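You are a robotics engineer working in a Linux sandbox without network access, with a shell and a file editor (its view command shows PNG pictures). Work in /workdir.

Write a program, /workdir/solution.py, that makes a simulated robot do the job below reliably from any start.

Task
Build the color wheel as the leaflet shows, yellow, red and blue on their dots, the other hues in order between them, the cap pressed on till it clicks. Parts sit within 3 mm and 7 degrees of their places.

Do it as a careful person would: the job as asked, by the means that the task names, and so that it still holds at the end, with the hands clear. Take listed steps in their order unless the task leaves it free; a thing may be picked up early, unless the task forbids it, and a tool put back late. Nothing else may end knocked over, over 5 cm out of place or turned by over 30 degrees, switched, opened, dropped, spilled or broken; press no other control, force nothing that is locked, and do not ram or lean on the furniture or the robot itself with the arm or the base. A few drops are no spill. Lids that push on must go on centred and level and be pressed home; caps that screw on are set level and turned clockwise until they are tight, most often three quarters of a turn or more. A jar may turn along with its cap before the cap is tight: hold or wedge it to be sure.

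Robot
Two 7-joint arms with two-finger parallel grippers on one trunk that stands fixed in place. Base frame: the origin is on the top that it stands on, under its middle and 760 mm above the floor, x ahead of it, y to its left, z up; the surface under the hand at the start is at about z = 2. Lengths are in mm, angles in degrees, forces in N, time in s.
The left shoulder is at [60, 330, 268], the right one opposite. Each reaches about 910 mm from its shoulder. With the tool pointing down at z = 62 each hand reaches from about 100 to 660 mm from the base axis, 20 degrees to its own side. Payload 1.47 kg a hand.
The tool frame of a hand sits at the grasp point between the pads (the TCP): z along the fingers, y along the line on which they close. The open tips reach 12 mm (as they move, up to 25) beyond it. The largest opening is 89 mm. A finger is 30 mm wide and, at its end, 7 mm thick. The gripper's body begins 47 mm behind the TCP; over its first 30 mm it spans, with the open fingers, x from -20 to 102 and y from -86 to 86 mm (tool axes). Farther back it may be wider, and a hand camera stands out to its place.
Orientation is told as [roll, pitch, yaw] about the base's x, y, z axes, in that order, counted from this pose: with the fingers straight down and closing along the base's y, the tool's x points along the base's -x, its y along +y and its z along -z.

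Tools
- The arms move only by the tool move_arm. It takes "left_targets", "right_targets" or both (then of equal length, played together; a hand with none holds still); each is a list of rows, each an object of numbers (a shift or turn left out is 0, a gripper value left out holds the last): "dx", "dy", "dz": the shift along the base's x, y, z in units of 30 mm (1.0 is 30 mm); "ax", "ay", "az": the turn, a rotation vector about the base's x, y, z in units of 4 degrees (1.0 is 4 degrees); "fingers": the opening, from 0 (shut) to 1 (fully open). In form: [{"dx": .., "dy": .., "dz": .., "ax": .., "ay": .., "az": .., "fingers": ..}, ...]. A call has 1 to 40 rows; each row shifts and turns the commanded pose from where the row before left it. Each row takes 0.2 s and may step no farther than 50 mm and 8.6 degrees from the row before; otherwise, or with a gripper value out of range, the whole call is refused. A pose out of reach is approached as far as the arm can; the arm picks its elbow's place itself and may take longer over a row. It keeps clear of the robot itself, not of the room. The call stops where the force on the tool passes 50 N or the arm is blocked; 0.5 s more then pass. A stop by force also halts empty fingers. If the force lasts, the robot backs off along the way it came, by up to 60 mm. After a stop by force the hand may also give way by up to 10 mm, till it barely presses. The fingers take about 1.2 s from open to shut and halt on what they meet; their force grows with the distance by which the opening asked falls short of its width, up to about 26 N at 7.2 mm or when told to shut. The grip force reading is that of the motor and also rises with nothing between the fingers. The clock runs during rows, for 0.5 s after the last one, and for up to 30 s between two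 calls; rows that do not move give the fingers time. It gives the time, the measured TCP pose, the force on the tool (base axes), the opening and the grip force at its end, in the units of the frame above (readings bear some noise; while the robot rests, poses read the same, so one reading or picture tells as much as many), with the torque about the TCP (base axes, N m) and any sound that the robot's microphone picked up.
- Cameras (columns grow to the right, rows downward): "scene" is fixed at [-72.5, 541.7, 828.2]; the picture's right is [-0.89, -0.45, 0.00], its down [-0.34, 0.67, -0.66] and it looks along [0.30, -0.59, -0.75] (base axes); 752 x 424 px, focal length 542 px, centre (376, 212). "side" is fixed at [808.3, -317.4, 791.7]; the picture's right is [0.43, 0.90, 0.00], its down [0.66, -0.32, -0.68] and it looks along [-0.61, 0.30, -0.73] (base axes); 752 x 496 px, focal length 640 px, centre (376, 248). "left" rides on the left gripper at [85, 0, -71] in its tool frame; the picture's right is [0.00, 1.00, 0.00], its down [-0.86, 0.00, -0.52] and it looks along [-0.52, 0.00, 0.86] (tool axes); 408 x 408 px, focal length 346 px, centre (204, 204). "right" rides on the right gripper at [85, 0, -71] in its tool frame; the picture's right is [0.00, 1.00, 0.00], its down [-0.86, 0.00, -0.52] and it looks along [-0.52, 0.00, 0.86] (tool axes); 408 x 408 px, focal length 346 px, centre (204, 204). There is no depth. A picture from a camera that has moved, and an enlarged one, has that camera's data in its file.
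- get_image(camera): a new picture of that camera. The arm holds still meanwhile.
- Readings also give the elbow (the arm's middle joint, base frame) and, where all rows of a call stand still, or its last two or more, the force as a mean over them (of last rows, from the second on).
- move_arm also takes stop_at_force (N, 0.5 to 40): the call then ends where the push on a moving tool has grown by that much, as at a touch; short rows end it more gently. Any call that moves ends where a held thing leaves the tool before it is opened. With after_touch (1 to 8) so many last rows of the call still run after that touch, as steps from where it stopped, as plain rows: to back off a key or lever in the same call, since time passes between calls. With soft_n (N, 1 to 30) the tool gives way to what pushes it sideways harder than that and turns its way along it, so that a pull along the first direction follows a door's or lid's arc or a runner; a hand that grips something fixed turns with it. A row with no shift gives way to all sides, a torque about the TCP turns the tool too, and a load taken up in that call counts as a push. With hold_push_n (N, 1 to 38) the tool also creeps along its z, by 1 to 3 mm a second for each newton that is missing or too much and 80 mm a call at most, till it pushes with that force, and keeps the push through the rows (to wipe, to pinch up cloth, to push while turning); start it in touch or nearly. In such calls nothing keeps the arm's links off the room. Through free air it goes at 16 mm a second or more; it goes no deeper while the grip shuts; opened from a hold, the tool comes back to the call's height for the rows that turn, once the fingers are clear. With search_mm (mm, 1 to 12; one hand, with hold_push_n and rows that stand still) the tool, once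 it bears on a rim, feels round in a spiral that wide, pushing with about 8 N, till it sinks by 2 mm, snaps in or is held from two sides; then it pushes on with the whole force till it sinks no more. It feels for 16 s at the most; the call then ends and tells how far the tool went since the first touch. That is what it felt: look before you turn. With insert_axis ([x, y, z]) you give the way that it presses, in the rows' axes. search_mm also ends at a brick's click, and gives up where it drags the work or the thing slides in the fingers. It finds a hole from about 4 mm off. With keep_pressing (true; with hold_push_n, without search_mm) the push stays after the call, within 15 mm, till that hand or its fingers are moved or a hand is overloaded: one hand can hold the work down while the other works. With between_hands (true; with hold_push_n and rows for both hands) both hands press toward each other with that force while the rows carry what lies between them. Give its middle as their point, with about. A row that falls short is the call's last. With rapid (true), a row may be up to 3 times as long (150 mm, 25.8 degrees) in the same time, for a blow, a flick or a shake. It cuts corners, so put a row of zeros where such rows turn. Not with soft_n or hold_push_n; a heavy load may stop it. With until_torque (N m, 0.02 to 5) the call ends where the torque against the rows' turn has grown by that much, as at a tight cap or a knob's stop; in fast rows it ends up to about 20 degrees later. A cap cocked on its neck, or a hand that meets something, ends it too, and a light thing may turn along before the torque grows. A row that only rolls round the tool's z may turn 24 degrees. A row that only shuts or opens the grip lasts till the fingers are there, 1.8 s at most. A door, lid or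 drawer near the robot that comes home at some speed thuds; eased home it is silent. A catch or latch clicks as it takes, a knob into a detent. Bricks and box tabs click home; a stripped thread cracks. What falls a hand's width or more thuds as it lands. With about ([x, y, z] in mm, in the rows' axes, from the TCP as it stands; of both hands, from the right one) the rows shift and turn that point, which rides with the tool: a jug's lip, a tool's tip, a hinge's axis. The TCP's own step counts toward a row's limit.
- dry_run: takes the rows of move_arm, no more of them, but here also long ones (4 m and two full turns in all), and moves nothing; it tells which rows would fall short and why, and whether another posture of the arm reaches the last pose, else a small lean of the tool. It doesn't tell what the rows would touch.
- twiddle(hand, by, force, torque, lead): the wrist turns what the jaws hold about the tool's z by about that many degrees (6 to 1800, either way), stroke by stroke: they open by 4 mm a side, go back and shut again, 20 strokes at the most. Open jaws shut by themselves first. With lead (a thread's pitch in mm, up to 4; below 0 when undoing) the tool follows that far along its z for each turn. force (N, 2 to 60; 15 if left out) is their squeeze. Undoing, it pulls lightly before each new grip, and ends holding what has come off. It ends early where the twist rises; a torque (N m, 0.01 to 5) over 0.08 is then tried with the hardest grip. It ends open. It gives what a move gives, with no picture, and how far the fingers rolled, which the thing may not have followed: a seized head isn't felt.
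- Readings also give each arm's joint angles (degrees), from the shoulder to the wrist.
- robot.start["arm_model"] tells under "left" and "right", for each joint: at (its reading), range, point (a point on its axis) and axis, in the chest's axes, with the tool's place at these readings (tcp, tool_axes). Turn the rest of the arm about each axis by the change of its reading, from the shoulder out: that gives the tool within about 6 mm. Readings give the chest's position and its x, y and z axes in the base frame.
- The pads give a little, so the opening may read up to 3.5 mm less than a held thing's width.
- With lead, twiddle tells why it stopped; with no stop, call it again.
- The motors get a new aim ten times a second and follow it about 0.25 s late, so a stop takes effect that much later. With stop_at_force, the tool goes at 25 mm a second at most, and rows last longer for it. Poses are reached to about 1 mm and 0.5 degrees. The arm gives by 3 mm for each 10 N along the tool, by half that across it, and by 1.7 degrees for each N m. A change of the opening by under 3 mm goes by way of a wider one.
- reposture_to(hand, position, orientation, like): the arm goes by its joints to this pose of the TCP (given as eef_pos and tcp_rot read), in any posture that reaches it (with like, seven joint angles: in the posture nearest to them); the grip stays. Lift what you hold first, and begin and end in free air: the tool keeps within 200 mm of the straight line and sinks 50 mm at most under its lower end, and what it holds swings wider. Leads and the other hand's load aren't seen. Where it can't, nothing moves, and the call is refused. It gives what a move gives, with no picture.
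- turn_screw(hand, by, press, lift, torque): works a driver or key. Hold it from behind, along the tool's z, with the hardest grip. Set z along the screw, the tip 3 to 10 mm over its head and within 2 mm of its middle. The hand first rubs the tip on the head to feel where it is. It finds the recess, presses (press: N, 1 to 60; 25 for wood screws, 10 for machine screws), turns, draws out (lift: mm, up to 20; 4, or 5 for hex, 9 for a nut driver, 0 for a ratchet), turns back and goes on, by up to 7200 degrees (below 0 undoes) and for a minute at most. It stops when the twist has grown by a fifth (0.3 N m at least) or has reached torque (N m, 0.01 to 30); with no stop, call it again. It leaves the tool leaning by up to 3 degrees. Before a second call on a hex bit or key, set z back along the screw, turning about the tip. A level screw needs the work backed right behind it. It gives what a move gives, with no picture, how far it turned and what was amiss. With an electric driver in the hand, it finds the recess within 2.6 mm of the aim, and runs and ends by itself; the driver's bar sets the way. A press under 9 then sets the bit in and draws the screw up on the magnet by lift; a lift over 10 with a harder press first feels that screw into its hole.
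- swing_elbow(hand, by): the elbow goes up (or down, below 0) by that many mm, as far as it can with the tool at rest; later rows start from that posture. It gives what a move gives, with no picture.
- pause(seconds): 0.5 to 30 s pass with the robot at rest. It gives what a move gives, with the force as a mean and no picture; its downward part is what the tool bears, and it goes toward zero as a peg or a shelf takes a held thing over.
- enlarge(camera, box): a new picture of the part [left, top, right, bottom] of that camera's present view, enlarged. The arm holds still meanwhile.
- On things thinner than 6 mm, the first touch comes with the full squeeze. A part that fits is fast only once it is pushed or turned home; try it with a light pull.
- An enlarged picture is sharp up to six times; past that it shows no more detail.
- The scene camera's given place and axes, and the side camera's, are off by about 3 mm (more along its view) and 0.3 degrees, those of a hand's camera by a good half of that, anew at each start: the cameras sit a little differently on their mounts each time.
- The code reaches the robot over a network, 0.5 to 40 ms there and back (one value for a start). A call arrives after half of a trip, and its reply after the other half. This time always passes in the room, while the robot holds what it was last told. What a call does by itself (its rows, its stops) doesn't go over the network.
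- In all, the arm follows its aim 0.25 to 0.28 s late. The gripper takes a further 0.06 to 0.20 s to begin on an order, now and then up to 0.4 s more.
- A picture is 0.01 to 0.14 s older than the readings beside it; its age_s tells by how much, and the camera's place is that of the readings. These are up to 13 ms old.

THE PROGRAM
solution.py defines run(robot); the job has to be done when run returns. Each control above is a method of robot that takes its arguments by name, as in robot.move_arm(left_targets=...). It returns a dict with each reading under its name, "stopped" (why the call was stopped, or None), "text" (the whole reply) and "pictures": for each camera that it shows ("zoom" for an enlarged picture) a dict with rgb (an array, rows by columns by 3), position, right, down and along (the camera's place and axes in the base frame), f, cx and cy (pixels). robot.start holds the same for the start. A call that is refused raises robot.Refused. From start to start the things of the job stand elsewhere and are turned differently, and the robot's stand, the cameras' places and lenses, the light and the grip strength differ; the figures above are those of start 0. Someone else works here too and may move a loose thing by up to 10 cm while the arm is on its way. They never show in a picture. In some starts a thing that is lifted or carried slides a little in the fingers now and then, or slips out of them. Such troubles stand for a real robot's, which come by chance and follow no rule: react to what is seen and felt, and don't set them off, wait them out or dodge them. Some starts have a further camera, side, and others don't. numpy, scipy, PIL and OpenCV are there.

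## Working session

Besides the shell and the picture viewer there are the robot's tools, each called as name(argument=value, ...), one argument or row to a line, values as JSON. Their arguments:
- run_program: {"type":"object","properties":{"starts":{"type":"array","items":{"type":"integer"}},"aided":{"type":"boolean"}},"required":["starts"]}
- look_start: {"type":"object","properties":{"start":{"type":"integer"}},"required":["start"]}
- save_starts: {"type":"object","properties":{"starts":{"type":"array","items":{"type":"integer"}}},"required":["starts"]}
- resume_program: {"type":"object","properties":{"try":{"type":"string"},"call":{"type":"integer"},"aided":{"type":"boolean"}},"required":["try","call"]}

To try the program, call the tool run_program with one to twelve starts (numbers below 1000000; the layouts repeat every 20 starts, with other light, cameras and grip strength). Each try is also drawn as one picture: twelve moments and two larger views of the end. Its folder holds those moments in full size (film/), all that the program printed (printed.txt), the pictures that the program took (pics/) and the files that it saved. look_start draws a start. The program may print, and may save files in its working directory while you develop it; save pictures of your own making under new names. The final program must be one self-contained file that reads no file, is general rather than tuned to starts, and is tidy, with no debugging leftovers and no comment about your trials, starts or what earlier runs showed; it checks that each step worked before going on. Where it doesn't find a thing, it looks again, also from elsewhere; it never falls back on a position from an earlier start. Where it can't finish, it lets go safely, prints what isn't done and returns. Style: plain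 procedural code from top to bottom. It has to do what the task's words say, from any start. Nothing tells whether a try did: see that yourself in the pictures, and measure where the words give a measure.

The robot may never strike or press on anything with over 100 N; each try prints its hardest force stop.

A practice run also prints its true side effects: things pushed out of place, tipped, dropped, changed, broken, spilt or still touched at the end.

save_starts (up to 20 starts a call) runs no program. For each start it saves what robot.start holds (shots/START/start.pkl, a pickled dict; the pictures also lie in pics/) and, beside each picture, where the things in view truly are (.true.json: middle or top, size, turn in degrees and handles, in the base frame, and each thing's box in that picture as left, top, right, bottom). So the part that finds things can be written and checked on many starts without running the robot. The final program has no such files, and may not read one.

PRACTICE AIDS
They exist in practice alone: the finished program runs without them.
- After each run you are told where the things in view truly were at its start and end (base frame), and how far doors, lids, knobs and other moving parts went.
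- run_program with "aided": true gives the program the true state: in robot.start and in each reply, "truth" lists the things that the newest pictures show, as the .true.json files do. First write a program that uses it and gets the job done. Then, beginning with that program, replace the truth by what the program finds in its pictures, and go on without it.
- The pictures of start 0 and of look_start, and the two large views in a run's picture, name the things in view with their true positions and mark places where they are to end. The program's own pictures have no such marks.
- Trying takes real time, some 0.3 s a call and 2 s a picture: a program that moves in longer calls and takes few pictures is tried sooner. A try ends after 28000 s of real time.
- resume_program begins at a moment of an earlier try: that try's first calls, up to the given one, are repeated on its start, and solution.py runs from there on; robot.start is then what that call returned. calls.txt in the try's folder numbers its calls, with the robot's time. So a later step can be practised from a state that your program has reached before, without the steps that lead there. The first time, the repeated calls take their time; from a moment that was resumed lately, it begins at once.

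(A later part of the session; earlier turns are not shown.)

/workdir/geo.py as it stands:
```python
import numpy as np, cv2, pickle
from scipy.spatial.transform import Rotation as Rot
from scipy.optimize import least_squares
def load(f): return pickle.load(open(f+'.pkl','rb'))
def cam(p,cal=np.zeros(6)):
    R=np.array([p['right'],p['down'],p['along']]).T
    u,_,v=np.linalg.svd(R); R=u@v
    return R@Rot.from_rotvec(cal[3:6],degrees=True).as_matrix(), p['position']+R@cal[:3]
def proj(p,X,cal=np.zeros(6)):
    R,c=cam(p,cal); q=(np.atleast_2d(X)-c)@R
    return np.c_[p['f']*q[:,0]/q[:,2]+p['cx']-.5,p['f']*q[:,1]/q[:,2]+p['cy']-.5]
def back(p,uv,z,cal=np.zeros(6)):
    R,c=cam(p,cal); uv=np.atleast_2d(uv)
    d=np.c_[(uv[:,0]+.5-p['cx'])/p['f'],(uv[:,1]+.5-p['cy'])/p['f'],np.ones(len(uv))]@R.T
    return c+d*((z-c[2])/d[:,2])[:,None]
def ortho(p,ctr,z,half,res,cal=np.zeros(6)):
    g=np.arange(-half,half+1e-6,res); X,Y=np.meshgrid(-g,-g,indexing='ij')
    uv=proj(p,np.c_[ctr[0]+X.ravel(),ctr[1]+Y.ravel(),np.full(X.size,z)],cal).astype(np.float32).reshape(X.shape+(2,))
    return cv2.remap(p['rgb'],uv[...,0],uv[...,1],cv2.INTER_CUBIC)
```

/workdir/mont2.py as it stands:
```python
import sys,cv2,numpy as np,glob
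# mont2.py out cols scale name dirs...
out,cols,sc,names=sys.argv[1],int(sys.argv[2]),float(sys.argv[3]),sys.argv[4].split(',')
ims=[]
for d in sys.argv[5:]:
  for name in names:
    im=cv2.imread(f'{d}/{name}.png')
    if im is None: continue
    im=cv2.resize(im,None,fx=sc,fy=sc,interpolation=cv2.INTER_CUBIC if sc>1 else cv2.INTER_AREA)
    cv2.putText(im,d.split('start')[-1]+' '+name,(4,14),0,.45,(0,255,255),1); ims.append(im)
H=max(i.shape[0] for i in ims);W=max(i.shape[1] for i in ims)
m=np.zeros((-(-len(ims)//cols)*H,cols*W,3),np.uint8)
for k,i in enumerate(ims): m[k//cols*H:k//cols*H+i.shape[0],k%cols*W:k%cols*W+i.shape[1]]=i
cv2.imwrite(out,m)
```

View /workdir/v/a.png

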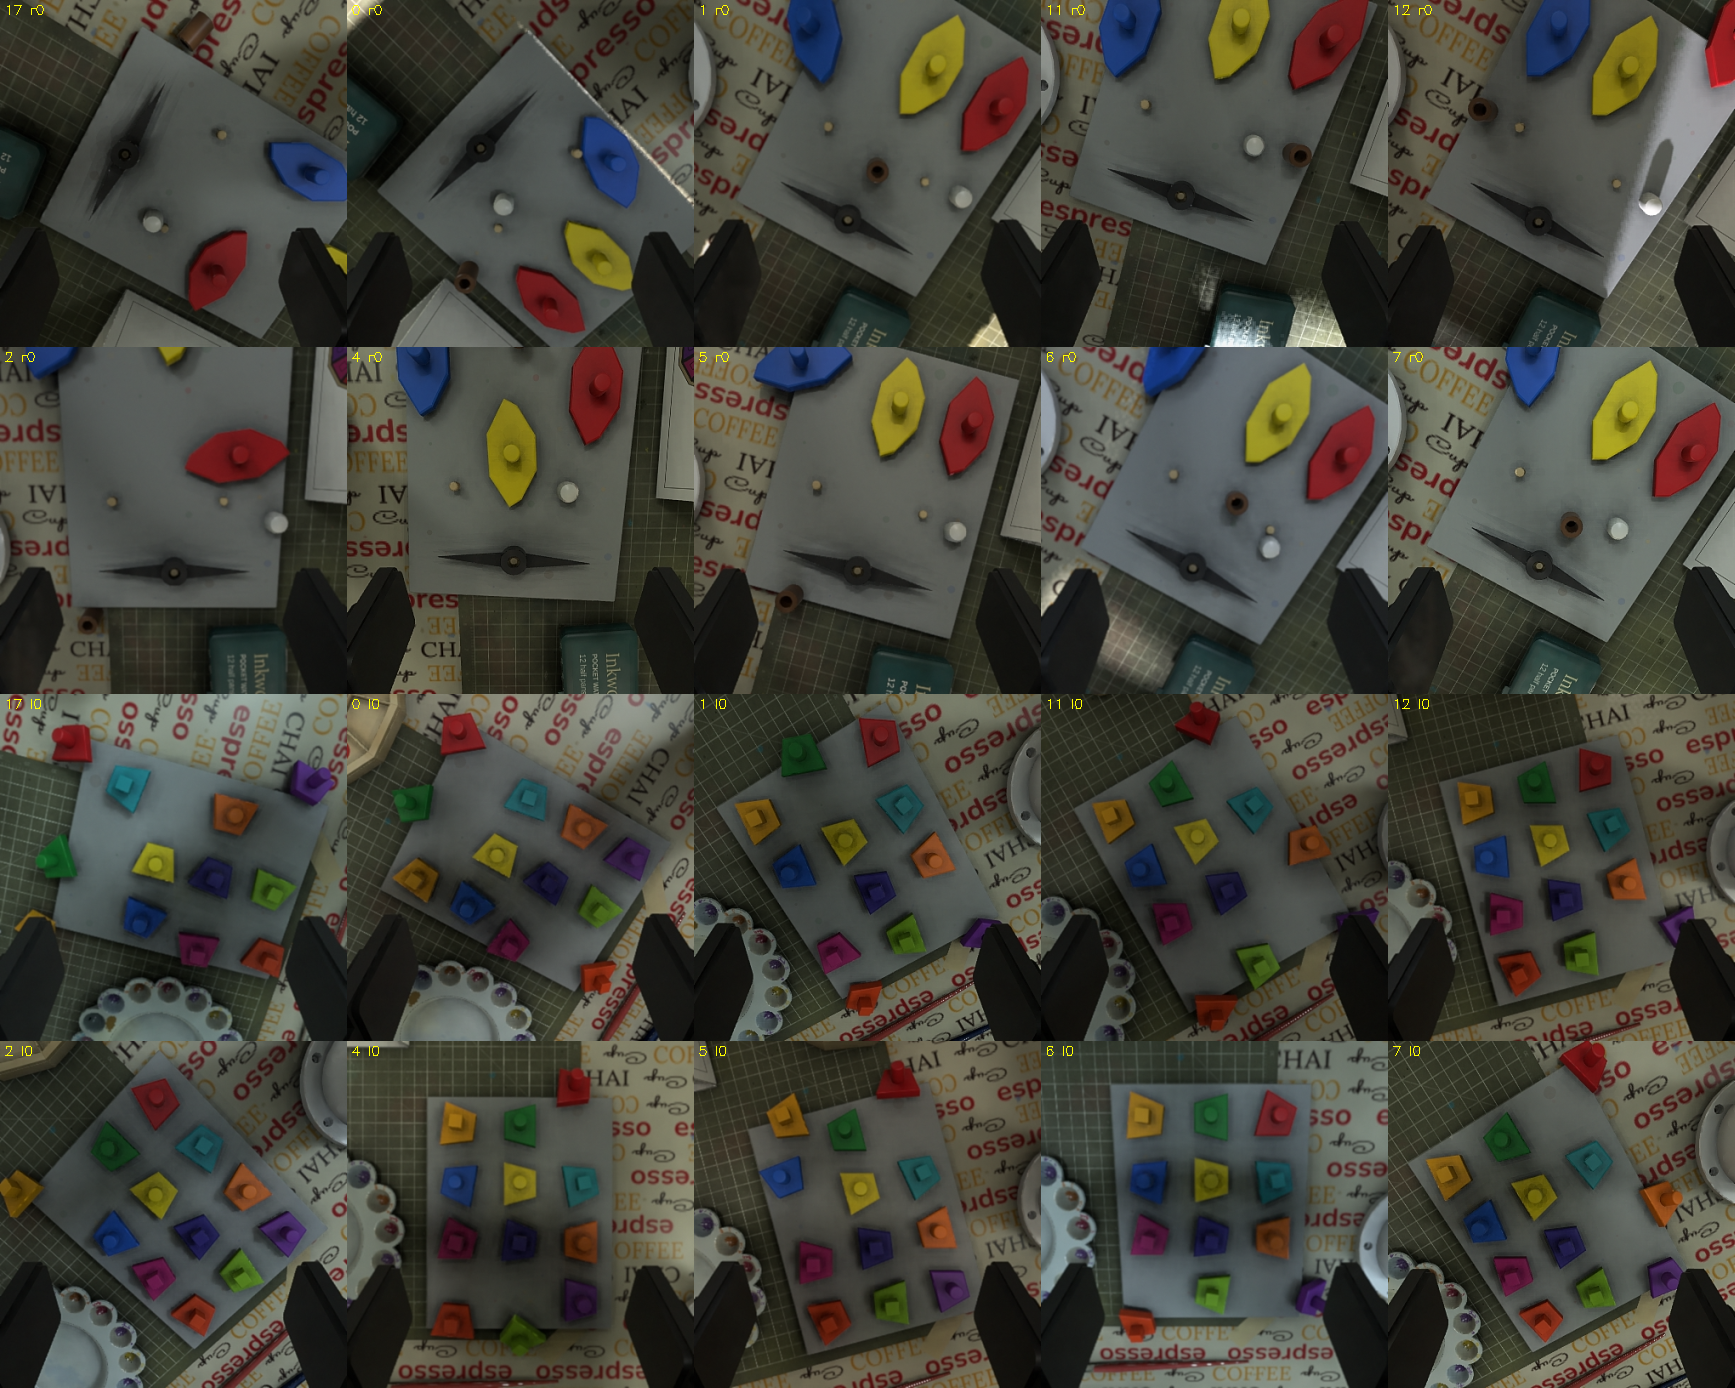

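run_program(
  starts=[3,8,9,13,14,15,16,18,19],
  aided=true,
)

```text
start 3: the program ran to its end; ended at 72 s after 37 calls; force stops 0; side effects: none; picture: runs/009_start3/film.png
truly, at the start (base frame, mm): color wheel base middle [267.0, 60.0, 35.0], turned -90.0 degrees; yellow tile middle [267.0, 315.0, 23.0], turned -90.0 degrees; amber tile middle [325.0, 260.0, 21.0], turned -98.0 degrees; orange tile middle [209.0, 370.0, 23.0], turned 90.0 degrees; vermilion tile middle [337.0, 445.0, 21.0], turned 172.0 degrees; red tile middle [163.0, 223.0, 17.0], turned -131.0 degrees; magenta tile middle [325.0, 370.0, 21.0], turned -105.0 degrees; violet tile middle [209.0, 425.0, 23.0], turned -90.0 degrees; indigo tile middle [267.0, 370.0, 21.0], turned -98.0 degrees; blue tile middle [325.0, 315.0, 23.0], turned 80.0 degrees; teal tile middle [202.0, 295.0, 21.0], turned 79.0 degrees; green tile middle [267.0, 260.0, 23.0], turned 90.0 degrees; lime tile middle [267.0, 456.0, 21.0], turned -138.0 degrees; yellow center piece middle [265.0, -163.0, 23.0], turned -90.0 degrees; red center piece middle [323.0, -163.0, 23.0], turned -90.0 degrees; blue center piece middle [207.0, -163.0, 23.0], turned -90.0 degrees
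truly, at the end (base frame, mm): color wheel base middle [267.0, 60.0, 35.0], turned -90.0 degrees; yellow tile middle [267.0, 315.0, 23.0], turned -90.0 degrees; amber tile middle [325.0, 260.0, 21.0], turned -98.0 degrees; orange tile middle [209.0, 370.0, 23.0], turned 90.0 degrees; vermilion tile middle [337.0, 445.0, 21.0], turned 172.0 degrees; red tile middle [163.0, 223.0, 17.0], turned -131.0 degrees; magenta tile middle [325.0, 370.0, 21.0], turned -105.0 degrees; violet tile middle [209.0, 425.0, 23.0], turned -90.0 degrees; indigo tile middle [267.0, 370.0, 21.0], turned -98.0 degrees; blue tile middle [325.0, 315.0, 23.0], turned 80.0 degrees; teal tile middle [202.0, 295.0, 21.0], turned 79.0 degrees; green tile middle [267.0, 260.0, 23.0], turned 90.0 degrees; lime tile middle [267.0, 456.0, 21.0], turned -138.0 degrees; yellow center piece middle [265.0, -163.0, 23.0], turned -90.0 degrees; red center piece middle [323.0, -163.0, 23.0], turned -90.0 degrees; blue center piece middle [207.0, -163.0, 23.0], turned -90.0 degrees

start 8: the program ran to its end; ended at 70 s after 38 calls; force stops 0; side effects: none; picture: runs/009_start8/film.png
truly, at the start (base frame, mm): color wheel base middle [263.0, -17.0, 35.0], turned 3.0 degrees; yellow tile middle [267.0, 265.0, 23.0], turned -90.0 degrees; amber tile middle [341.0, 186.0, 21.0], turned -128.0 degrees; orange tile middle [209.0, 320.0, 23.0], turned 90.0 degrees; vermilion tile middle [325.0, 375.0, 21.0], turned -80.0 degrees; red tile middle [209.0, 210.0, 23.0], turned -105.0 degrees; magenta tile middle [325.0, 320.0, 21.0], turned -105.0 degrees; violet tile middle [179.0, 391.0, 23.0], turned -70.0 degrees; indigo tile middle [267.0, 320.0, 21.0], turned -98.0 degrees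; blue tile middle [325.0, 265.0, 23.0], turned 80.0 degrees; teal tile middle [209.0, 265.0, 21.0], turned -80.0 degrees; green tile middle [267.0, 210.0, 23.0], turned 90.0 degrees; lime tile middle [267.0, 375.0, 21.0], turned 80.0 degrees; yellow center piece middle [265.0, -213.0, 23.0], turned -90.0 degrees; red center piece middle [326.0, -170.0, 23.0], turned 78.0 degrees; blue center piece middle [207.0, -213.0, 23.0], turned -90.0 degrees
truly, at the end (base frame, mm): color wheel base middle [263.0, -17.0, 35.0], turned 3.0 degrees; yellow tile middle [267.0, 265.0, 23.0], turned -90.0 degrees; amber tile middle [341.0, 186.0, 21.0], turned -128.0 degrees; orange tile middle [209.0, 320.0, 23.0], turned 90.0 degrees; vermilion tile middle [325.0, 375.0, 21.0], turned -80.0 degrees; red tile middle [209.0, 210.0, 23.0], turned -105.0 degrees; magenta tile middle [325.0, 320.0, 21.0], turned -105.0 degrees; indigo tile middle [267.0, 320.0, 21.0], turned -98.0 degrees; blue tile middle [325.0, 265.0, 23.0], turned 80.0 degrees; teal tile middle [209.0, 265.0, 21.0], turned -80.0 degrees; green tile middle [267.0, 210.0, 23.0], turned 90.0 degrees; lime tile middle [267.0, 375.0, 21.0], turned 80.0 degrees; yellow center piece middle [265.0, -213.0, 23.0], turned -90.0 degrees; red center piece middle [326.0, -170.0, 23.0], turned 78.0 degrees; blue center piece middle [207.0, -213.0, 23.0], turned -90.0 degrees; spindle collar middle [198.0, -280.0, 22.0], turned 15.0 degrees

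start 9: the program ran to its end; ended at 76 s after 38 calls; force stops 0; side effects: none; picture: runs/009_start9/film.png
truly, at the start (base frame, mm): color wheel base middle [240.0, -69.0, 34.0], turned -179.0 degrees; yellow tile middle [267.0, 165.0, 23.0], turned -90.0 degrees; amber tile middle [333.0, 95.0, 21.0], turned 25.0 degrees; orange tile middle [209.0, 220.0, 23.0], turned 90.0 degrees; vermilion tile middle [325.0, 275.0, 21.0], turned -80.0 degrees; red tile middle [209.0, 110.0, 23.0], turned -105.0 degrees; magenta tile middle [325.0, 220.0, 21.0], turned -105.0 degrees; violet tile middle [213.0, 294.0, 23.0], turned 175.0 degrees; indigo tile middle [267.0, 220.0, 21.0], turned -98.0 degrees; blue tile middle [325.0, 165.0, 23.0], turned 80.0 degrees; teal tile middle [209.0, 165.0, 21.0], turned -80.0 degrees; green tile middle [267.0, 110.0, 23.0], turned 90.0 degrees; lime tile middle [267.0, 275.0, 21.0], turned 80.0 degrees; yellow center piece middle [265.0, -290.0, 23.0], turned -94.0 degrees; red center piece middle [322.0, -294.0, 23.0], turned -94.0 degrees; blue center piece middle [179.0, -274.0, 23.0], turned -150.0 degrees
truly, at the end (base frame, mm): color wheel base middle [240.0, -69.0, 34.0], turned -179.0 degrees; yellow tile middle [267.0, 165.0, 23.0], turned -90.0 degrees; amber tile middle [333.0, 95.0, 21.0], turned 25.0 degrees; orange tile middle [209.0, 220.0, 23.0], turned 90.0 degrees; vermilion tile middle [325.0, 275.0, 21.0], turned -80.0 degrees; red tile middle [209.0, 110.0, 23.0], turned -105.0 degrees; magenta tile middle [325.0, 220.0, 21.0], turned -105.0 degrees; violet tile middle [213.0, 294.0, 23.0], turned 175.0 degrees; indigo tile middle [267.0, 220.0, 21.0], turned -98.0 degrees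; blue tile middle [325.0, 165.0, 23.0], turned 80.0 degrees; teal tile middle [209.0, 165.0, 21.0], turned -80.0 degrees; green tile middle [267.0, 110.0, 23.0], turned 90.0 degrees; lime tile middle [267.0, 275.0, 21.0], turned 80.0 degrees; yellow center piece middle [265.0, -290.0, 23.0], turned -94.0 degrees; red center piece middle [322.0, -294.0, 23.0], turned -94.0 degrees; blue center piece middle [179.0, -274.0, 23.0], turned -150.0 degrees

start 13: the program ran to its end; ended at 77 s after 39 calls; force stops 0; side effects: none; picture: runs/009_start13/film.png
truly, at the start (base frame, mm): color wheel base middle [222.0, 22.0, 34.0], turned 97.0 degrees; yellow tile middle [267.0, 265.0, 23.0], turned -90.0 degrees; amber tile middle [332.0, 186.0, 21.0], turned -127.0 degrees; orange tile middle [179.0, 327.0, 23.0], turned -178.0 degrees; vermilion tile middle [334.0, 389.0, 21.0], turned 18.0 degrees; red tile middle [209.0, 210.0, 23.0], turned -105.0 degrees; magenta tile middle [325.0, 320.0, 21.0], turned -105.0 degrees; violet tile middle [182.0, 414.0, 20.0], turned 154.0 degrees; indigo tile middle [267.0, 320.0, 21.0], turned -98.0 degrees; blue tile middle [325.0, 265.0, 23.0], turned 80.0 degrees; teal tile middle [209.0, 265.0, 21.0], turned -80.0 degrees; green tile middle [267.0, 210.0, 23.0], turned 90.0 degrees; lime tile middle [267.0, 375.0, 21.0], turned 80.0 degrees; yellow center piece middle [262.0, -199.0, 23.0], turned -91.0 degrees; red center piece middle [320.0, -200.0, 23.0], turned -91.0 degrees; blue center piece middle [167.0, -198.0, 20.0], turned -86.0 degrees
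truly, at the end (base frame, mm): color wheel base middle [222.0, 22.0, 34.0], turned 97.0 degrees; yellow tile middle [267.0, 265.0, 23.0], turned -90.0 degrees; amber tile middle [332.0, 186.0, 21.0], turned -127.0 degrees; vermilion tile middle [334.0, 389.0, 21.0], turned 18.0 degrees; red tile middle [209.0, 210.0, 23.0], turned -105.0 degrees; magenta tile middle [325.0, 320.0, 21.0], turned -105.0 degrees; violet tile middle [182.0, 414.0, 20.0], turned 154.0 degrees; indigo tile middle [267.0, 320.0, 21.0], turned -98.0 degrees; blue tile middle [325.0, 265.0, 23.0], turned 80.0 degrees; teal tile middle [209.0, 265.0, 21.0], turned -80.0 degrees; green tile middle [267.0, 210.0, 23.0], turned 90.0 degrees; lime tile middle [267.0, 375.0, 21.0], turned 80.0 degrees; yellow center piece middle [262.0, -199.0, 23.0], turned -91.0 degrees; red center piece middle [320.0, -200.0, 23.0], turned -91.0 degrees; blue center piece middle [167.0, -198.0, 20.0], turned -86.0 degrees; spindle collar middle [179.0, -292.0, 22.0], turned 97.0 degrees

start 14: the program ran to its end; ended at 72 s after 37 calls; force stops 0; side effects: none; picture: runs/009_start14/film.png
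truly, at the start (base frame, mm): color wheel base middle [220.0, -60.0, 34.0], turned 70.0 degrees; yellow tile middle [267.0, 165.0, 23.0], turned -90.0 degrees; amber tile middle [325.0, 110.0, 21.0], turned -98.0 degrees; orange tile middle [209.0, 220.0, 23.0], turned 90.0 degrees; vermilion tile middle [325.0, 275.0, 21.0], turned -80.0 degrees; red tile middle [209.0, 110.0, 23.0], turned -105.0 degrees; magenta tile middle [325.0, 220.0, 21.0], turned -105.0 degrees; violet tile middle [162.0, 280.0, 18.0], turned 104.0 degrees; indigo tile middle [267.0, 220.0, 21.0], turned -98.0 degrees; blue tile middle [325.0, 165.0, 23.0], turned 80.0 degrees; teal tile middle [209.0, 165.0, 21.0], turned -80.0 degrees; green tile middle [267.0, 110.0, 23.0], turned 90.0 degrees; lime tile middle [267.0, 316.0, 17.0], turned 118.0 degrees; yellow center piece middle [262.0, -274.0, 23.0], turned 92.0 degrees; red center piece middle [328.0, -240.0, 20.0], turned -92.0 degrees; blue center piece middle [169.0, -304.0, 21.0], turned 140.0 degrees
truly, at the end (base frame, mm): color wheel base middle [220.0, -60.0, 34.0], turned 70.0 degrees; yellow tile middle [267.0, 165.0, 23.0], turned -90.0 degrees; amber tile middle [325.0, 110.0, 21.0], turned -98.0 degrees; orange tile middle [209.0, 220.0, 23.0], turned 90.0 degrees; vermilion tile middle [325.0, 275.0, 21.0], turned -80.0 degrees; red tile middle [209.0, 110.0, 23.0], turned -105.0 degrees; magenta tile middle [325.0, 220.0, 21.0], turned -105.0 degrees; violet tile middle [162.0, 280.0, 18.0], turned 104.0 degrees; indigo tile middle [267.0, 220.0, 21.0], turned -98.0 degrees; blue tile middle [325.0, 165.0, 23.0], turned 80.0 degrees; teal tile middle [209.0, 165.0, 21.0], turned -80.0 degrees; green tile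 middle [267.0, 110.0, 23.0], turned 90.0 degrees; lime tile middle [267.0, 316.0, 17.0], turned 118.0 degrees; yellow center piece middle [262.0, -274.0, 23.0], turned 92.0 degrees; red center piece middle [328.0, -240.0, 20.0], turned -92.0 degrees; blue center piece middle [169.0, -304.0, 21.0], turned 140.0 degrees

start 15: the program ran to its end; ended at 70 s after 37 calls; force stops 0; side effects: none; picture: runs/009_start15/film.png
truly, at the start (base frame, mm): color wheel base middle [267.0, 60.0, 35.0], turned -90.0 degrees; yellow tile middle [267.0, 315.0, 23.0], turned -90.0 degrees; amber tile middle [339.0, 251.0, 21.0], turned 119.0 degrees; orange tile middle [209.0, 370.0, 23.0], turned 90.0 degrees; vermilion tile middle [325.0, 425.0, 21.0], turned -80.0 degrees; red tile middle [183.0, 219.0, 19.0], turned -53.0 degrees; magenta tile middle [325.0, 370.0, 21.0], turned -105.0 degrees; violet tile middle [189.0, 438.0, 23.0], turned -42.0 degrees; indigo tile middle [267.0, 370.0, 21.0], turned -98.0 degrees; blue tile middle [325.0, 315.0, 23.0], turned 80.0 degrees; teal tile middle [209.0, 315.0, 21.0], turned -80.0 degrees; green tile middle [267.0, 260.0, 23.0], turned 90.0 degrees; lime tile middle [259.0, 461.0, 19.0], turned 39.0 degrees; yellow center piece middle [265.0, -163.0, 23.0], turned -90.0 degrees; red center piece middle [303.0, -80.0, 15.0], turned 17.0 degrees; blue center piece middle [207.0, -163.0, 23.0], turned -90.0 degrees
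truly, at the end (base frame, mm): color wheel base middle [267.0, 60.0, 35.0], turned -90.0 degrees; yellow tile middle [267.0, 315.0, 23.0], turned -90.0 degrees; amber tile middle [339.0, 251.0, 21.0], turned 119.0 degrees; orange tile middle [209.0, 370.0, 23.0], turned 90.0 degrees; vermilion tile middle [325.0, 425.0, 21.0], turned -80.0 degrees; red tile middle [183.0, 219.0, 19.0], turned -53.0 degrees; magenta tile middle [325.0, 370.0, 21.0], turned -105.0 degrees; violet tile middle [189.0, 438.0, 23.0], turned -42.0 degrees; indigo tile middle [267.0, 370.0, 21.0], turned -98.0 degrees; blue tile middle [325.0, 315.0, 23.0], turned 80.0 degrees; teal tile middle [209.0, 315.0, 21.0], turned -80.0 degrees; green tile middle [267.0, 260.0, 23.0], turned 90.0 degrees; lime tile middle [259.0, 461.0, 19.0], turned 39.0 degrees; yellow center piece middle [265.0, -163.0, 23.0], turned -90.0 degrees; red center piece middle [303.0, -80.0, 15.0], turned 17.0 degrees; blue center piece middle [207.0, -163.0, 23.0], turned -90.0 degrees

start 16: the program ran to its end; ended at 69 s after 37 calls; force stops 0; side effects: none; picture: runs/009_start16/film.png
truly, at the start (base frame, mm): color wheel base middle [233.0, -7.0, 35.0], turned 162.0 degrees; yellow tile middle [267.0, 265.0, 23.0], turned -90.0 degrees; amber tile middle [338.0, 195.0, 21.0], turned 19.0 degrees; orange tile middle [209.0, 320.0, 23.0], turned 90.0 degrees; vermilion tile middle [325.0, 375.0, 21.0], turned -80.0 degrees; red tile middle [209.0, 210.0, 23.0], turned -105.0 degrees; magenta tile middle [325.0, 320.0, 21.0], turned -105.0 degrees; violet tile middle [209.0, 375.0, 23.0], turned -90.0 degrees; indigo tile middle [267.0, 320.0, 21.0], turned -98.0 degrees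; blue tile middle [325.0, 265.0, 23.0], turned 80.0 degrees; teal tile middle [209.0, 265.0, 21.0], turned -80.0 degrees; green tile middle [267.0, 210.0, 23.0], turned 90.0 degrees; lime tile middle [268.0, 383.0, 21.0], turned 83.0 degrees; yellow center piece middle [265.0, -213.0, 23.0], turned -90.0 degrees; red center piece middle [323.0, -213.0, 23.0], turned -90.0 degrees; blue center piece middle [165.0, -183.0, 19.0], turned -124.0 degrees
truly, at the end (base frame, mm): color wheel base middle [233.0, -7.0, 35.0], turned 162.0 degrees; yellow tile middle [267.0, 265.0, 23.0], turned -90.0 degrees; amber tile middle [338.0, 195.0, 21.0], turned 19.0 degrees; vermilion tile middle [325.0, 375.0, 21.0], turned -80.0 degrees; red tile middle [209.0, 210.0, 23.0], turned -105.0 degrees; magenta tile middle [325.0, 320.0, 21.0], turned -105.0 degrees; indigo tile middle [267.0, 320.0, 21.0], turned -98.0 degrees; blue tile middle [325.0, 265.0, 23.0], turned 80.0 degrees; teal tile middle [209.0, 265.0, 21.0], turned -80.0 degrees; green tile middle [267.0, 210.0, 23.0], turned 90.0 degrees; lime tile middle [268.0, 383.0, 21.0], turned 83.0 degrees; yellow center piece middle [265.0, -213.0, 23.0], turned -90.0 degrees; red center piece middle [323.0, -213.0, 23.0], turned -90.0 degrees; blue center piece middle [165.0, -183.0, 19.0], turned -124.0 degrees; spindle collar middle [204.0, -305.0, 22.0], turned 123.0 degrees; black pointer middle [267.0, -348.0, 22.0], turned -90.0 degrees

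start 18: the program ran to its end; ended at 84 s after 39 calls; force stops 0; side effects: none; picture: runs/009_start18/film.png
truly, at the start (base frame, mm): color wheel base middle [222.0, -6.0, 34.0], turned 158.0 degrees; yellow tile middle [267.0, 265.0, 23.0], turned -90.0 degrees; amber tile middle [320.0, 201.0, 21.0], turned -15.0 degrees; orange tile middle [209.0, 320.0, 23.0], turned 90.0 degrees; vermilion tile middle [325.0, 375.0, 21.0], turned -80.0 degrees; red tile middle [202.0, 181.0, 23.0], turned -100.0 degrees; magenta tile middle [325.0, 320.0, 21.0], turned -105.0 degrees; violet tile middle [181.0, 416.0, 19.0], turned -7.0 degrees; indigo tile middle [267.0, 320.0, 21.0], turned -98.0 degrees; blue tile middle [325.0, 265.0, 23.0], turned 80.0 degrees; teal tile middle [167.0, 241.0, 17.0], turned -89.0 degrees; green tile middle [267.0, 210.0, 23.0], turned 90.0 degrees; lime tile middle [267.0, 375.0, 21.0], turned 80.0 degrees; yellow center piece middle [265.0, -213.0, 23.0], turned -90.0 degrees; red center piece middle [323.0, -213.0, 23.0], turned -90.0 degrees; blue center piece middle [207.0, -213.0, 23.0], turned -90.0 degrees
truly, at the end (base frame, mm): color wheel base middle [222.0, -6.0, 34.0], turned 158.0 degrees; yellow tile middle [267.0, 265.0, 23.0], turned -90.0 degrees; amber tile middle [320.0, 201.0, 21.0], turned -15.0 degrees; orange tile middle [209.0, 320.0, 23.0], turned 90.0 degrees; vermilion tile middle [325.0, 375.0, 21.0], turned -80.0 degrees; red tile middle [202.0, 181.0, 23.0], turned -100.0 degrees; magenta tile middle [325.0, 320.0, 21.0], turned -105.0 degrees; violet tile middle [181.0, 416.0, 19.0], turned -7.0 degrees; indigo tile middle [267.0, 320.0, 21.0], turned -98.0 degrees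; blue tile middle [325.0, 265.0, 23.0], turned 80.0 degrees; teal tile middle [167.0, 241.0, 17.0], turned -89.0 degrees; green tile middle [267.0, 210.0, 23.0], turned 90.0 degrees; lime tile middle [267.0, 375.0, 21.0], turned 80.0 degrees; yellow center piece middle [265.0, -213.0, 23.0], turned -90.0 degrees; red center piece middle [323.0, -213.0, 23.0], turned -90.0 degrees; blue center piece middle [207.0, -213.0, 23.0], turned -90.0 degrees

start 19: the program ran to its end; ended at 73 s after 38 calls; force stops 0; side effects: none; picture: runs/009_start19/film.png
truly, at the start (base frame, mm): color wheel base middle [234.0, -73.0, 34.0], turned 87.0 degrees; yellow tile middle [267.0, 165.0, 23.0], turned -90.0 degrees; amber tile middle [328.0, 94.0, 21.0], turned 87.0 degrees; orange tile middle [165.0, 211.0, 18.0], turned -112.0 degrees; vermilion tile middle [325.0, 275.0, 21.0], turned -80.0 degrees; red tile middle [204.0, 90.0, 23.0], turned 0.0 degrees; magenta tile middle [325.0, 220.0, 21.0], turned -105.0 degrees; violet tile middle [206.0, 293.0, 23.0], turned 26.0 degrees; indigo tile middle [267.0, 220.0, 21.0], turned -98.0 degrees; blue tile middle [325.0, 165.0, 23.0], turned 80.0 degrees; teal tile middle [217.0, 143.0, 21.0], turned 175.0 degrees; green tile middle [267.0, 110.0, 23.0], turned 90.0 degrees; lime tile middle [267.0, 275.0, 21.0], turned 80.0 degrees; yellow center piece middle [268.0, -309.0, 23.0], turned -90.0 degrees; red center piece middle [326.0, -309.0, 23.0], turned -90.0 degrees; blue center piece middle [210.0, -309.0, 23.0], turned -90.0 degrees
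truly, at the end (base frame, mm): color wheel base middle [234.0, -73.0, 34.0], turned 87.0 degrees; yellow tile middle [267.0, 165.0, 23.0], turned -90.0 degrees; amber tile middle [328.0, 94.0, 21.0], turned 87.0 degrees; orange tile middle [165.0, 211.0, 18.0], turned -112.0 degrees; vermilion tile middle [325.0, 275.0, 21.0], turned -80.0 degrees; red tile middle [204.0, 90.0, 23.0], turned 0.0 degrees; magenta tile middle [325.0, 220.0, 21.0], turned -105.0 degrees; violet tile middle [206.0, 293.0, 23.0], turned 26.0 degrees; indigo tile middle [267.0, 220.0, 21.0], turned -98.0 degrees; blue tile middle [325.0, 165.0, 23.0], turned 80.0 degrees; teal tile middle [217.0, 143.0, 21.0], turned 175.0 degrees; green tile middle [267.0, 110.0, 23.0], turned 90.0 degrees; lime tile middle [267.0, 275.0, 21.0], turned 80.0 degrees; yellow center piece middle [268.0, -309.0, 23.0], turned -90.0 degrees; red center piece middle [326.0, -309.0, 23.0], turned -90.0 degrees; blue center piece middle [210.0, -309.0, 23.0], turned -90.0 degrees
```

```bash
cd /workdir; python3 mont2.py v/a.png 4 1 r0 runs/009*; python3 mont2.py v/b.png 3 1 sr10,sr00 runs/008_start4;  python3 mont2.py v/c.png 3 1 r1 runs/007_start17; python3 -c "
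import cv2,numpy as np; a=cv2.imread('v/a.png'); a[816:,408:1224]=cv2.imread('v/b.png')[:,:816]; a[816:,1224:]=cv2.imread('v/c.png')[:,:408]; cv2.imwrite('v/a.png',a)"
```

```text
(no output)
```

View /workdir/v/a.png

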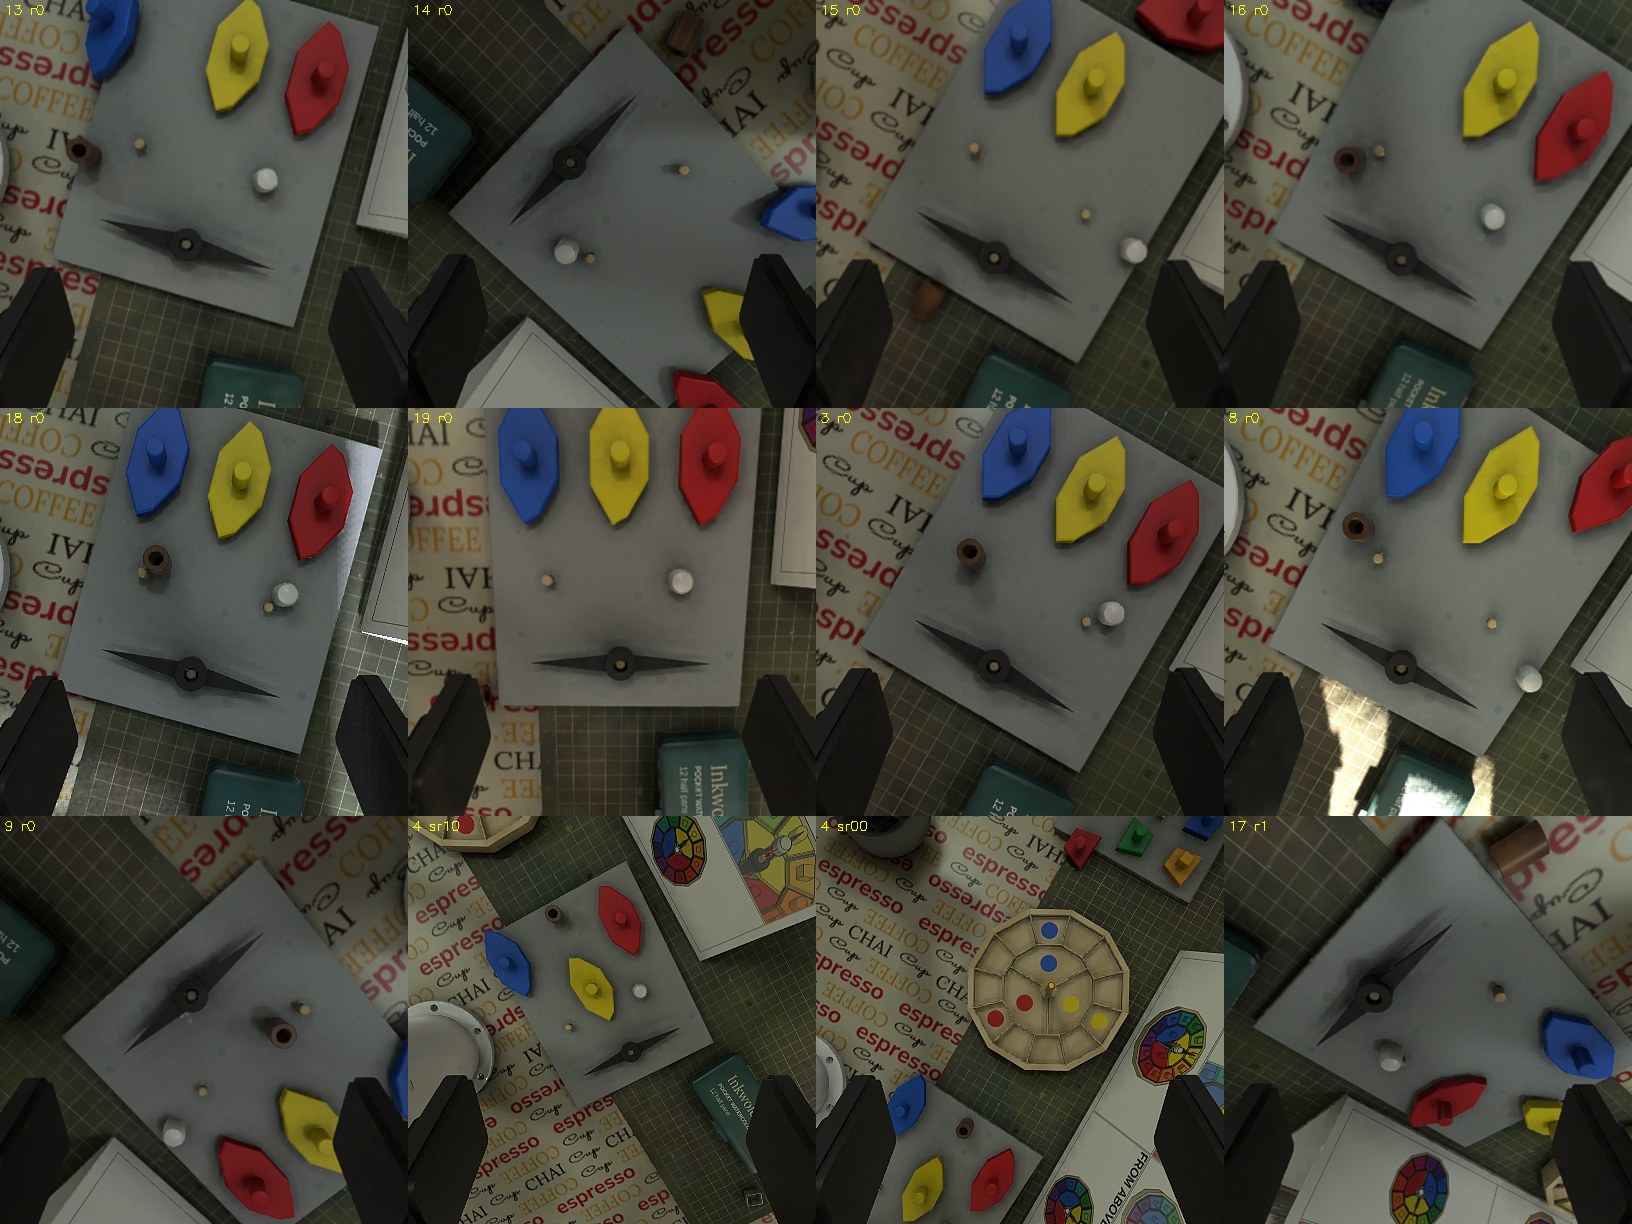

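```bash
cd /workdir
cat > t4.py <<'E'
from geo import *
import glob,collections
st=collections.defaultdict(list); wb=[]
dirs=sorted(glob.glob('runs/00[789]*'))
for d in dirs:
    for n in ('l0','l1','r0','r1','sl00','sr10','sr00','bl0','br0'):
        p=load(d+'/'+n); im=cv2.GaussianBlur(p['rgb'].astype(np.float32),(0,0),1)
        flat=[t for t in p['truth'] if t['tilt']==0 and t['foot_top_z'][0]==10 and t['size'][0]>30]
        def px(X):
            uv=proj(p,X).round().astype(int); ok=(uv>2).all(1)&(uv<405).all(1)&~((uv[:,1]>250)&((uv[:,0]<90)|(uv[:,0]>318))); return im[uv[ok,1],uv[ok,0]]
        a=np.linspace(0,6.28,16)[:-1]; ring=np.c_[np.cos(a),np.sin(a),0*a]
        g=np.concatenate([px(ring*27+[*t['centre'][:2],10]) for t in flat]+[np.zeros((0,3))])
        if len(g)<20: continue
        g=np.median(g/g.mean(1,keepdims=True),0); wb.append(g)
        things=[(t['name'],px(ring*9+[*t['centre'][:2],18])) for t in flat]
        b=[t for t in p['truth'] if 'base' in t['name']]
        if b: things.append(('wood',px(ring*44+[*b[0]['centre'][:2],21])))
        for name,c in things:
            if len(c)<12: continue
            c=np.median(c,0)
            f=lambda c: cv2.cvtColor((c/255).astype(np.float32)[None,None],cv2.COLOR_RGB2HSV)[0,0]
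            st[name].append(np.r_[f(c),f(c/g)])
print('wb',np.percentile(wb,[0,5,50,95,100],axis=0).round(3).T)
for n,v in sorted(st.items(),key=lambda kv:np.median(np.array(kv[1])[:,3])):
    v=np.array(v); v[:,[0,3]]=(v[:,[0,3]]+15)%360-15
    P=lambda x,k:np.percentile(x,[1,10,50,90,99]).round(k)
    print(f'{n:20s}',len(v),'h',P(v[:,0],0),'wb h',P(v[:,3],0),'s',P(v[:,4],2),'v',P(v[:,5],2))
E
python3 t4.py
```

```text
wb [[0.901 0.918 1.007 1.066 1.275]
 [0.869 0.998 1.032 1.047 1.054]
 [0.791 0.909 0.962 1.04  1.071]]
vermilion tile       37 h [10. 10. 11. 12. 13.] wb h [ 9.  9. 10. 11. 11.] s [0.74 0.78 0.82 0.87 0.9 ] v [0.27 0.31 0.45 0.54 0.59]
orange tile          42 h [20. 21. 22. 24. 24.] wb h [18. 19. 20. 21. 23.] s [0.7  0.73 0.77 0.83 0.84] v [0.26 0.32 0.46 0.56 0.62]
amber tile           61 h [35. 36. 39. 41. 44.] wb h [35. 35. 37. 38. 38.] s [0.77 0.79 0.87 0.91 0.94] v [0.21 0.26 0.4  0.48 0.57]
wood                 36 h [39. 40. 44. 50. 59.] wb h [33. 35. 37. 51. 68.] s [0.12 0.22 0.32 0.37 0.41] v [0.27 0.34 0.42 0.49 0.63]
yellow tile          61 h [49. 50. 54. 60. 61.] wb h [50. 50. 51. 52. 53.] s [0.72 0.76 0.8  0.88 0.94] v [0.24 0.32 0.42 0.51 0.63]
yellow center piece  66 h [50. 52. 55. 57. 58.] wb h [50. 51. 53. 56. 66.] s [0.66 0.73 0.82 0.89 0.91] v [0.35 0.39 0.47 0.55 0.63]
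lime tile            50 h [79. 80. 85. 90. 91.] wb h [80. 81. 82. 84. 84.] s [0.65 0.68 0.71 0.78 0.85] v [0.19 0.3  0.39 0.46 0.5 ]
green tile           57 h [119. 121. 126. 133. 138.] wb h [122. 124. 129. 131. 132.] s [0.51 0.54 0.62 0.73 0.77] v [0.11 0.14 0.2  0.26 0.3 ]
teal tile            56 h [174. 177. 181. 186. 190.] wb h [182. 184. 187. 189. 190.] s [0.56 0.59 0.63 0.72 0.79] v [0.13 0.19 0.26 0.36 0.44]
blue tile            62 h [218. 219. 220. 222. 223.] wb h [220. 221. 222. 224. 224.] s [0.66 0.69 0.77 0.83 0.85] v [0.18 0.26 0.37 0.48 0.56]
blue center piece    41 h [218. 219. 221. 222. 224.] wb h [216. 221. 223. 225. 226.] s [0.64 0.66 0.74 0.79 0.82] v [0.32 0.36 0.41 0.49 0.52]
indigo tile          61 h [238. 239. 245. 249. 253.] wb h [244. 245. 246. 247. 249.] s [0.46 0.51 0.57 0.63 0.72] v [0.1  0.16 0.26 0.35 0.36]
violet tile          23 h [267. 273. 279. 286. 287.] wb h [273. 274. 275. 277. 279.] s [0.54 0.57 0.59 0.62 0.72] v [0.13 0.25 0.32 0.39 0.42]
magenta tile         61 h [320. 324. 331. 336. 338.] wb h [327. 328. 329. 332. 335.] s [0.62 0.68 0.73 0.8  0.84] v [0.16 0.22 0.35 0.45 0.49]
red center piece     56 h [-4. -1. -0.  1.  2.] wb h [-8. -4. -2. -0.  1.] s [0.65 0.69 0.75 0.8  0.83] v [0.27 0.32 0.39 0.47 0.52]
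red tile             36 h [-4. -2. -0.  1.  2.] wb h [-3. -2. -1.  0.  1.] s [0.66 0.68 0.75 0.84 0.86] v [0.17 0.21 0.32 0.46 0.55]
```

```bash
cd /workdir; cat > t5.py <<'E'
from geo import *
import glob,itertools,time
sift=cv2.SIFT_create(contrastThreshold=.015)
for d in sorted(glob.glob('runs/00[789]*'))[::3]:
    t0=time.time()
    st=pickle.load(open('shots/%s/start.pkl'%d.split('start')[1],'rb'))['pictures']
    P=[load(d+'/'+n) for n in ('sr00','sr01','sr10','sr11','sl00','sl01')]+[st['right'],st['left']]
    K=[]
    for p in P:
        g=cv2.resize(cv2.cvtColor(p['rgb'],cv2.COLOR_RGB2GRAY),None,fx=2,fy=2,interpolation=cv2.INTER_CUBIC)
        k,de=sift.detectAndCompute(g,None); uv=np.array([x.pt for x in k])/2-.25
        R,c=cam(p); r=np.c_[(uv+.5-204)/p['f'],np.ones(len(uv))]@R.T; K.append((c,r/np.linalg.norm(r,axis=1,keepdims=True),de))
    X=[]
    for (c,r,de),(c2,r2,de2) in itertools.combinations(K,2):
        m=[a for a,b in cv2.BFMatcher().knnMatch(de,de2,k=2) if a.distance<.8*b.distance]
        a=r[[x.queryIdx for x in m]]; b=r2[[x.trainIdx for x in m]]; n=np.cross(a,b); nn=(n*n).sum(1)
        s=(np.cross(c2-c,b)*n).sum(1)/nn; t=(np.cross(c2-c,a)*n).sum(1)/nn
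        A=c+a*s[:,None];B=c2+b*t[:,None]; ok=(np.linalg.norm(A-B,axis=1)<4)&(s>100)&(t>100)&(nn>.02)&(s<700)
        X.append((A+B)[ok]/2)
    X=np.concatenate(X); X=X[X[:,2]>40]
    rng=np.random.default_rng(0); best=[]
    for i in range(500):
        a,b,c=X[rng.choice(len(X),3,replace=False)]; n=np.cross(b-a,c-a); n/=np.linalg.norm(n)+1e-9
        if abs(n[2])>.8: continue
        inl=X[np.abs((X-a)@n)<4]
        if len(inl)>len(best): best=inl
    c=best.mean(0); n=np.linalg.svd(best-c,full_matrices=False)[2][2]
    print(d,len(X),len(best),n.round(2),'x at z=0',((c@n-n[1]*c[1])/n[0]).round(),np.percentile(best[:,1],[0,2,98,100]).round(),np.percentile(best[:,2],[0,2,98,100]).round(),round(time.time()-t0,1))
p=load('runs/002_start0/leaf'); 
def onplane(p,uv,n=np.array([.906,0,-.423]),x0=378):
    R,c=cam(p); r=np.r_[(np.array(uv)+.5-204)/p['f'],1]@R.T; return (c+r*((np.array([x0,0,0])-c)@n/(r@n))).round()
print([onplane(p,407-np.array(u)/1.3) for u in ((52,505),(90,92),(530,92))])
E
python3 t5.py
```

```text
runs/007_start10 612 612 [-0.13 -0.01 -0.99] x at z=0 1075.0 [-476. -337.    1.  215.] [ 40.  42. 160. 269.] 29.9
runs/008_start1 378 378 [ 0.36 -0.01  0.93] x at z=0 623.0 [-453. -224.  226.  308.] [ 40.  41. 175. 254.] 17.5
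runs/008_start2 268 268 [0.25 0.09 0.96] x at z=0 703.0 [-501. -460.  168.  215.] [ 40.  42. 249. 270.] 10.9
runs/008_start6 380 353 [-0.87 -0.01  0.5 ] x at z=0 371.0 [-244. -211.   94.  121.] [ 40.  41. 129. 134.] 8.0
runs/009_start14 774 677 [ 0.88 -0.   -0.48] x at z=0 376.0 [-394. -295.   -1.   23.] [ 40.  42. 133. 137.] 28.5
runs/009_start18 422 422 [0.21 0.03 0.98] x at z=0 771.0 [-501. -286.  149.  192.] [ 40.  42. 175. 253.] 35.2
runs/009_start8 589 500 [-0.87  0.    0.49] x at z=0 372.0 [-283. -223.   92.  157.] [ 40.  42. 132. 134.] 25.1
[array([380.,  32.,   4.]), array([507., -25., 277.]), array([ 507., -295.,  277.])]
```

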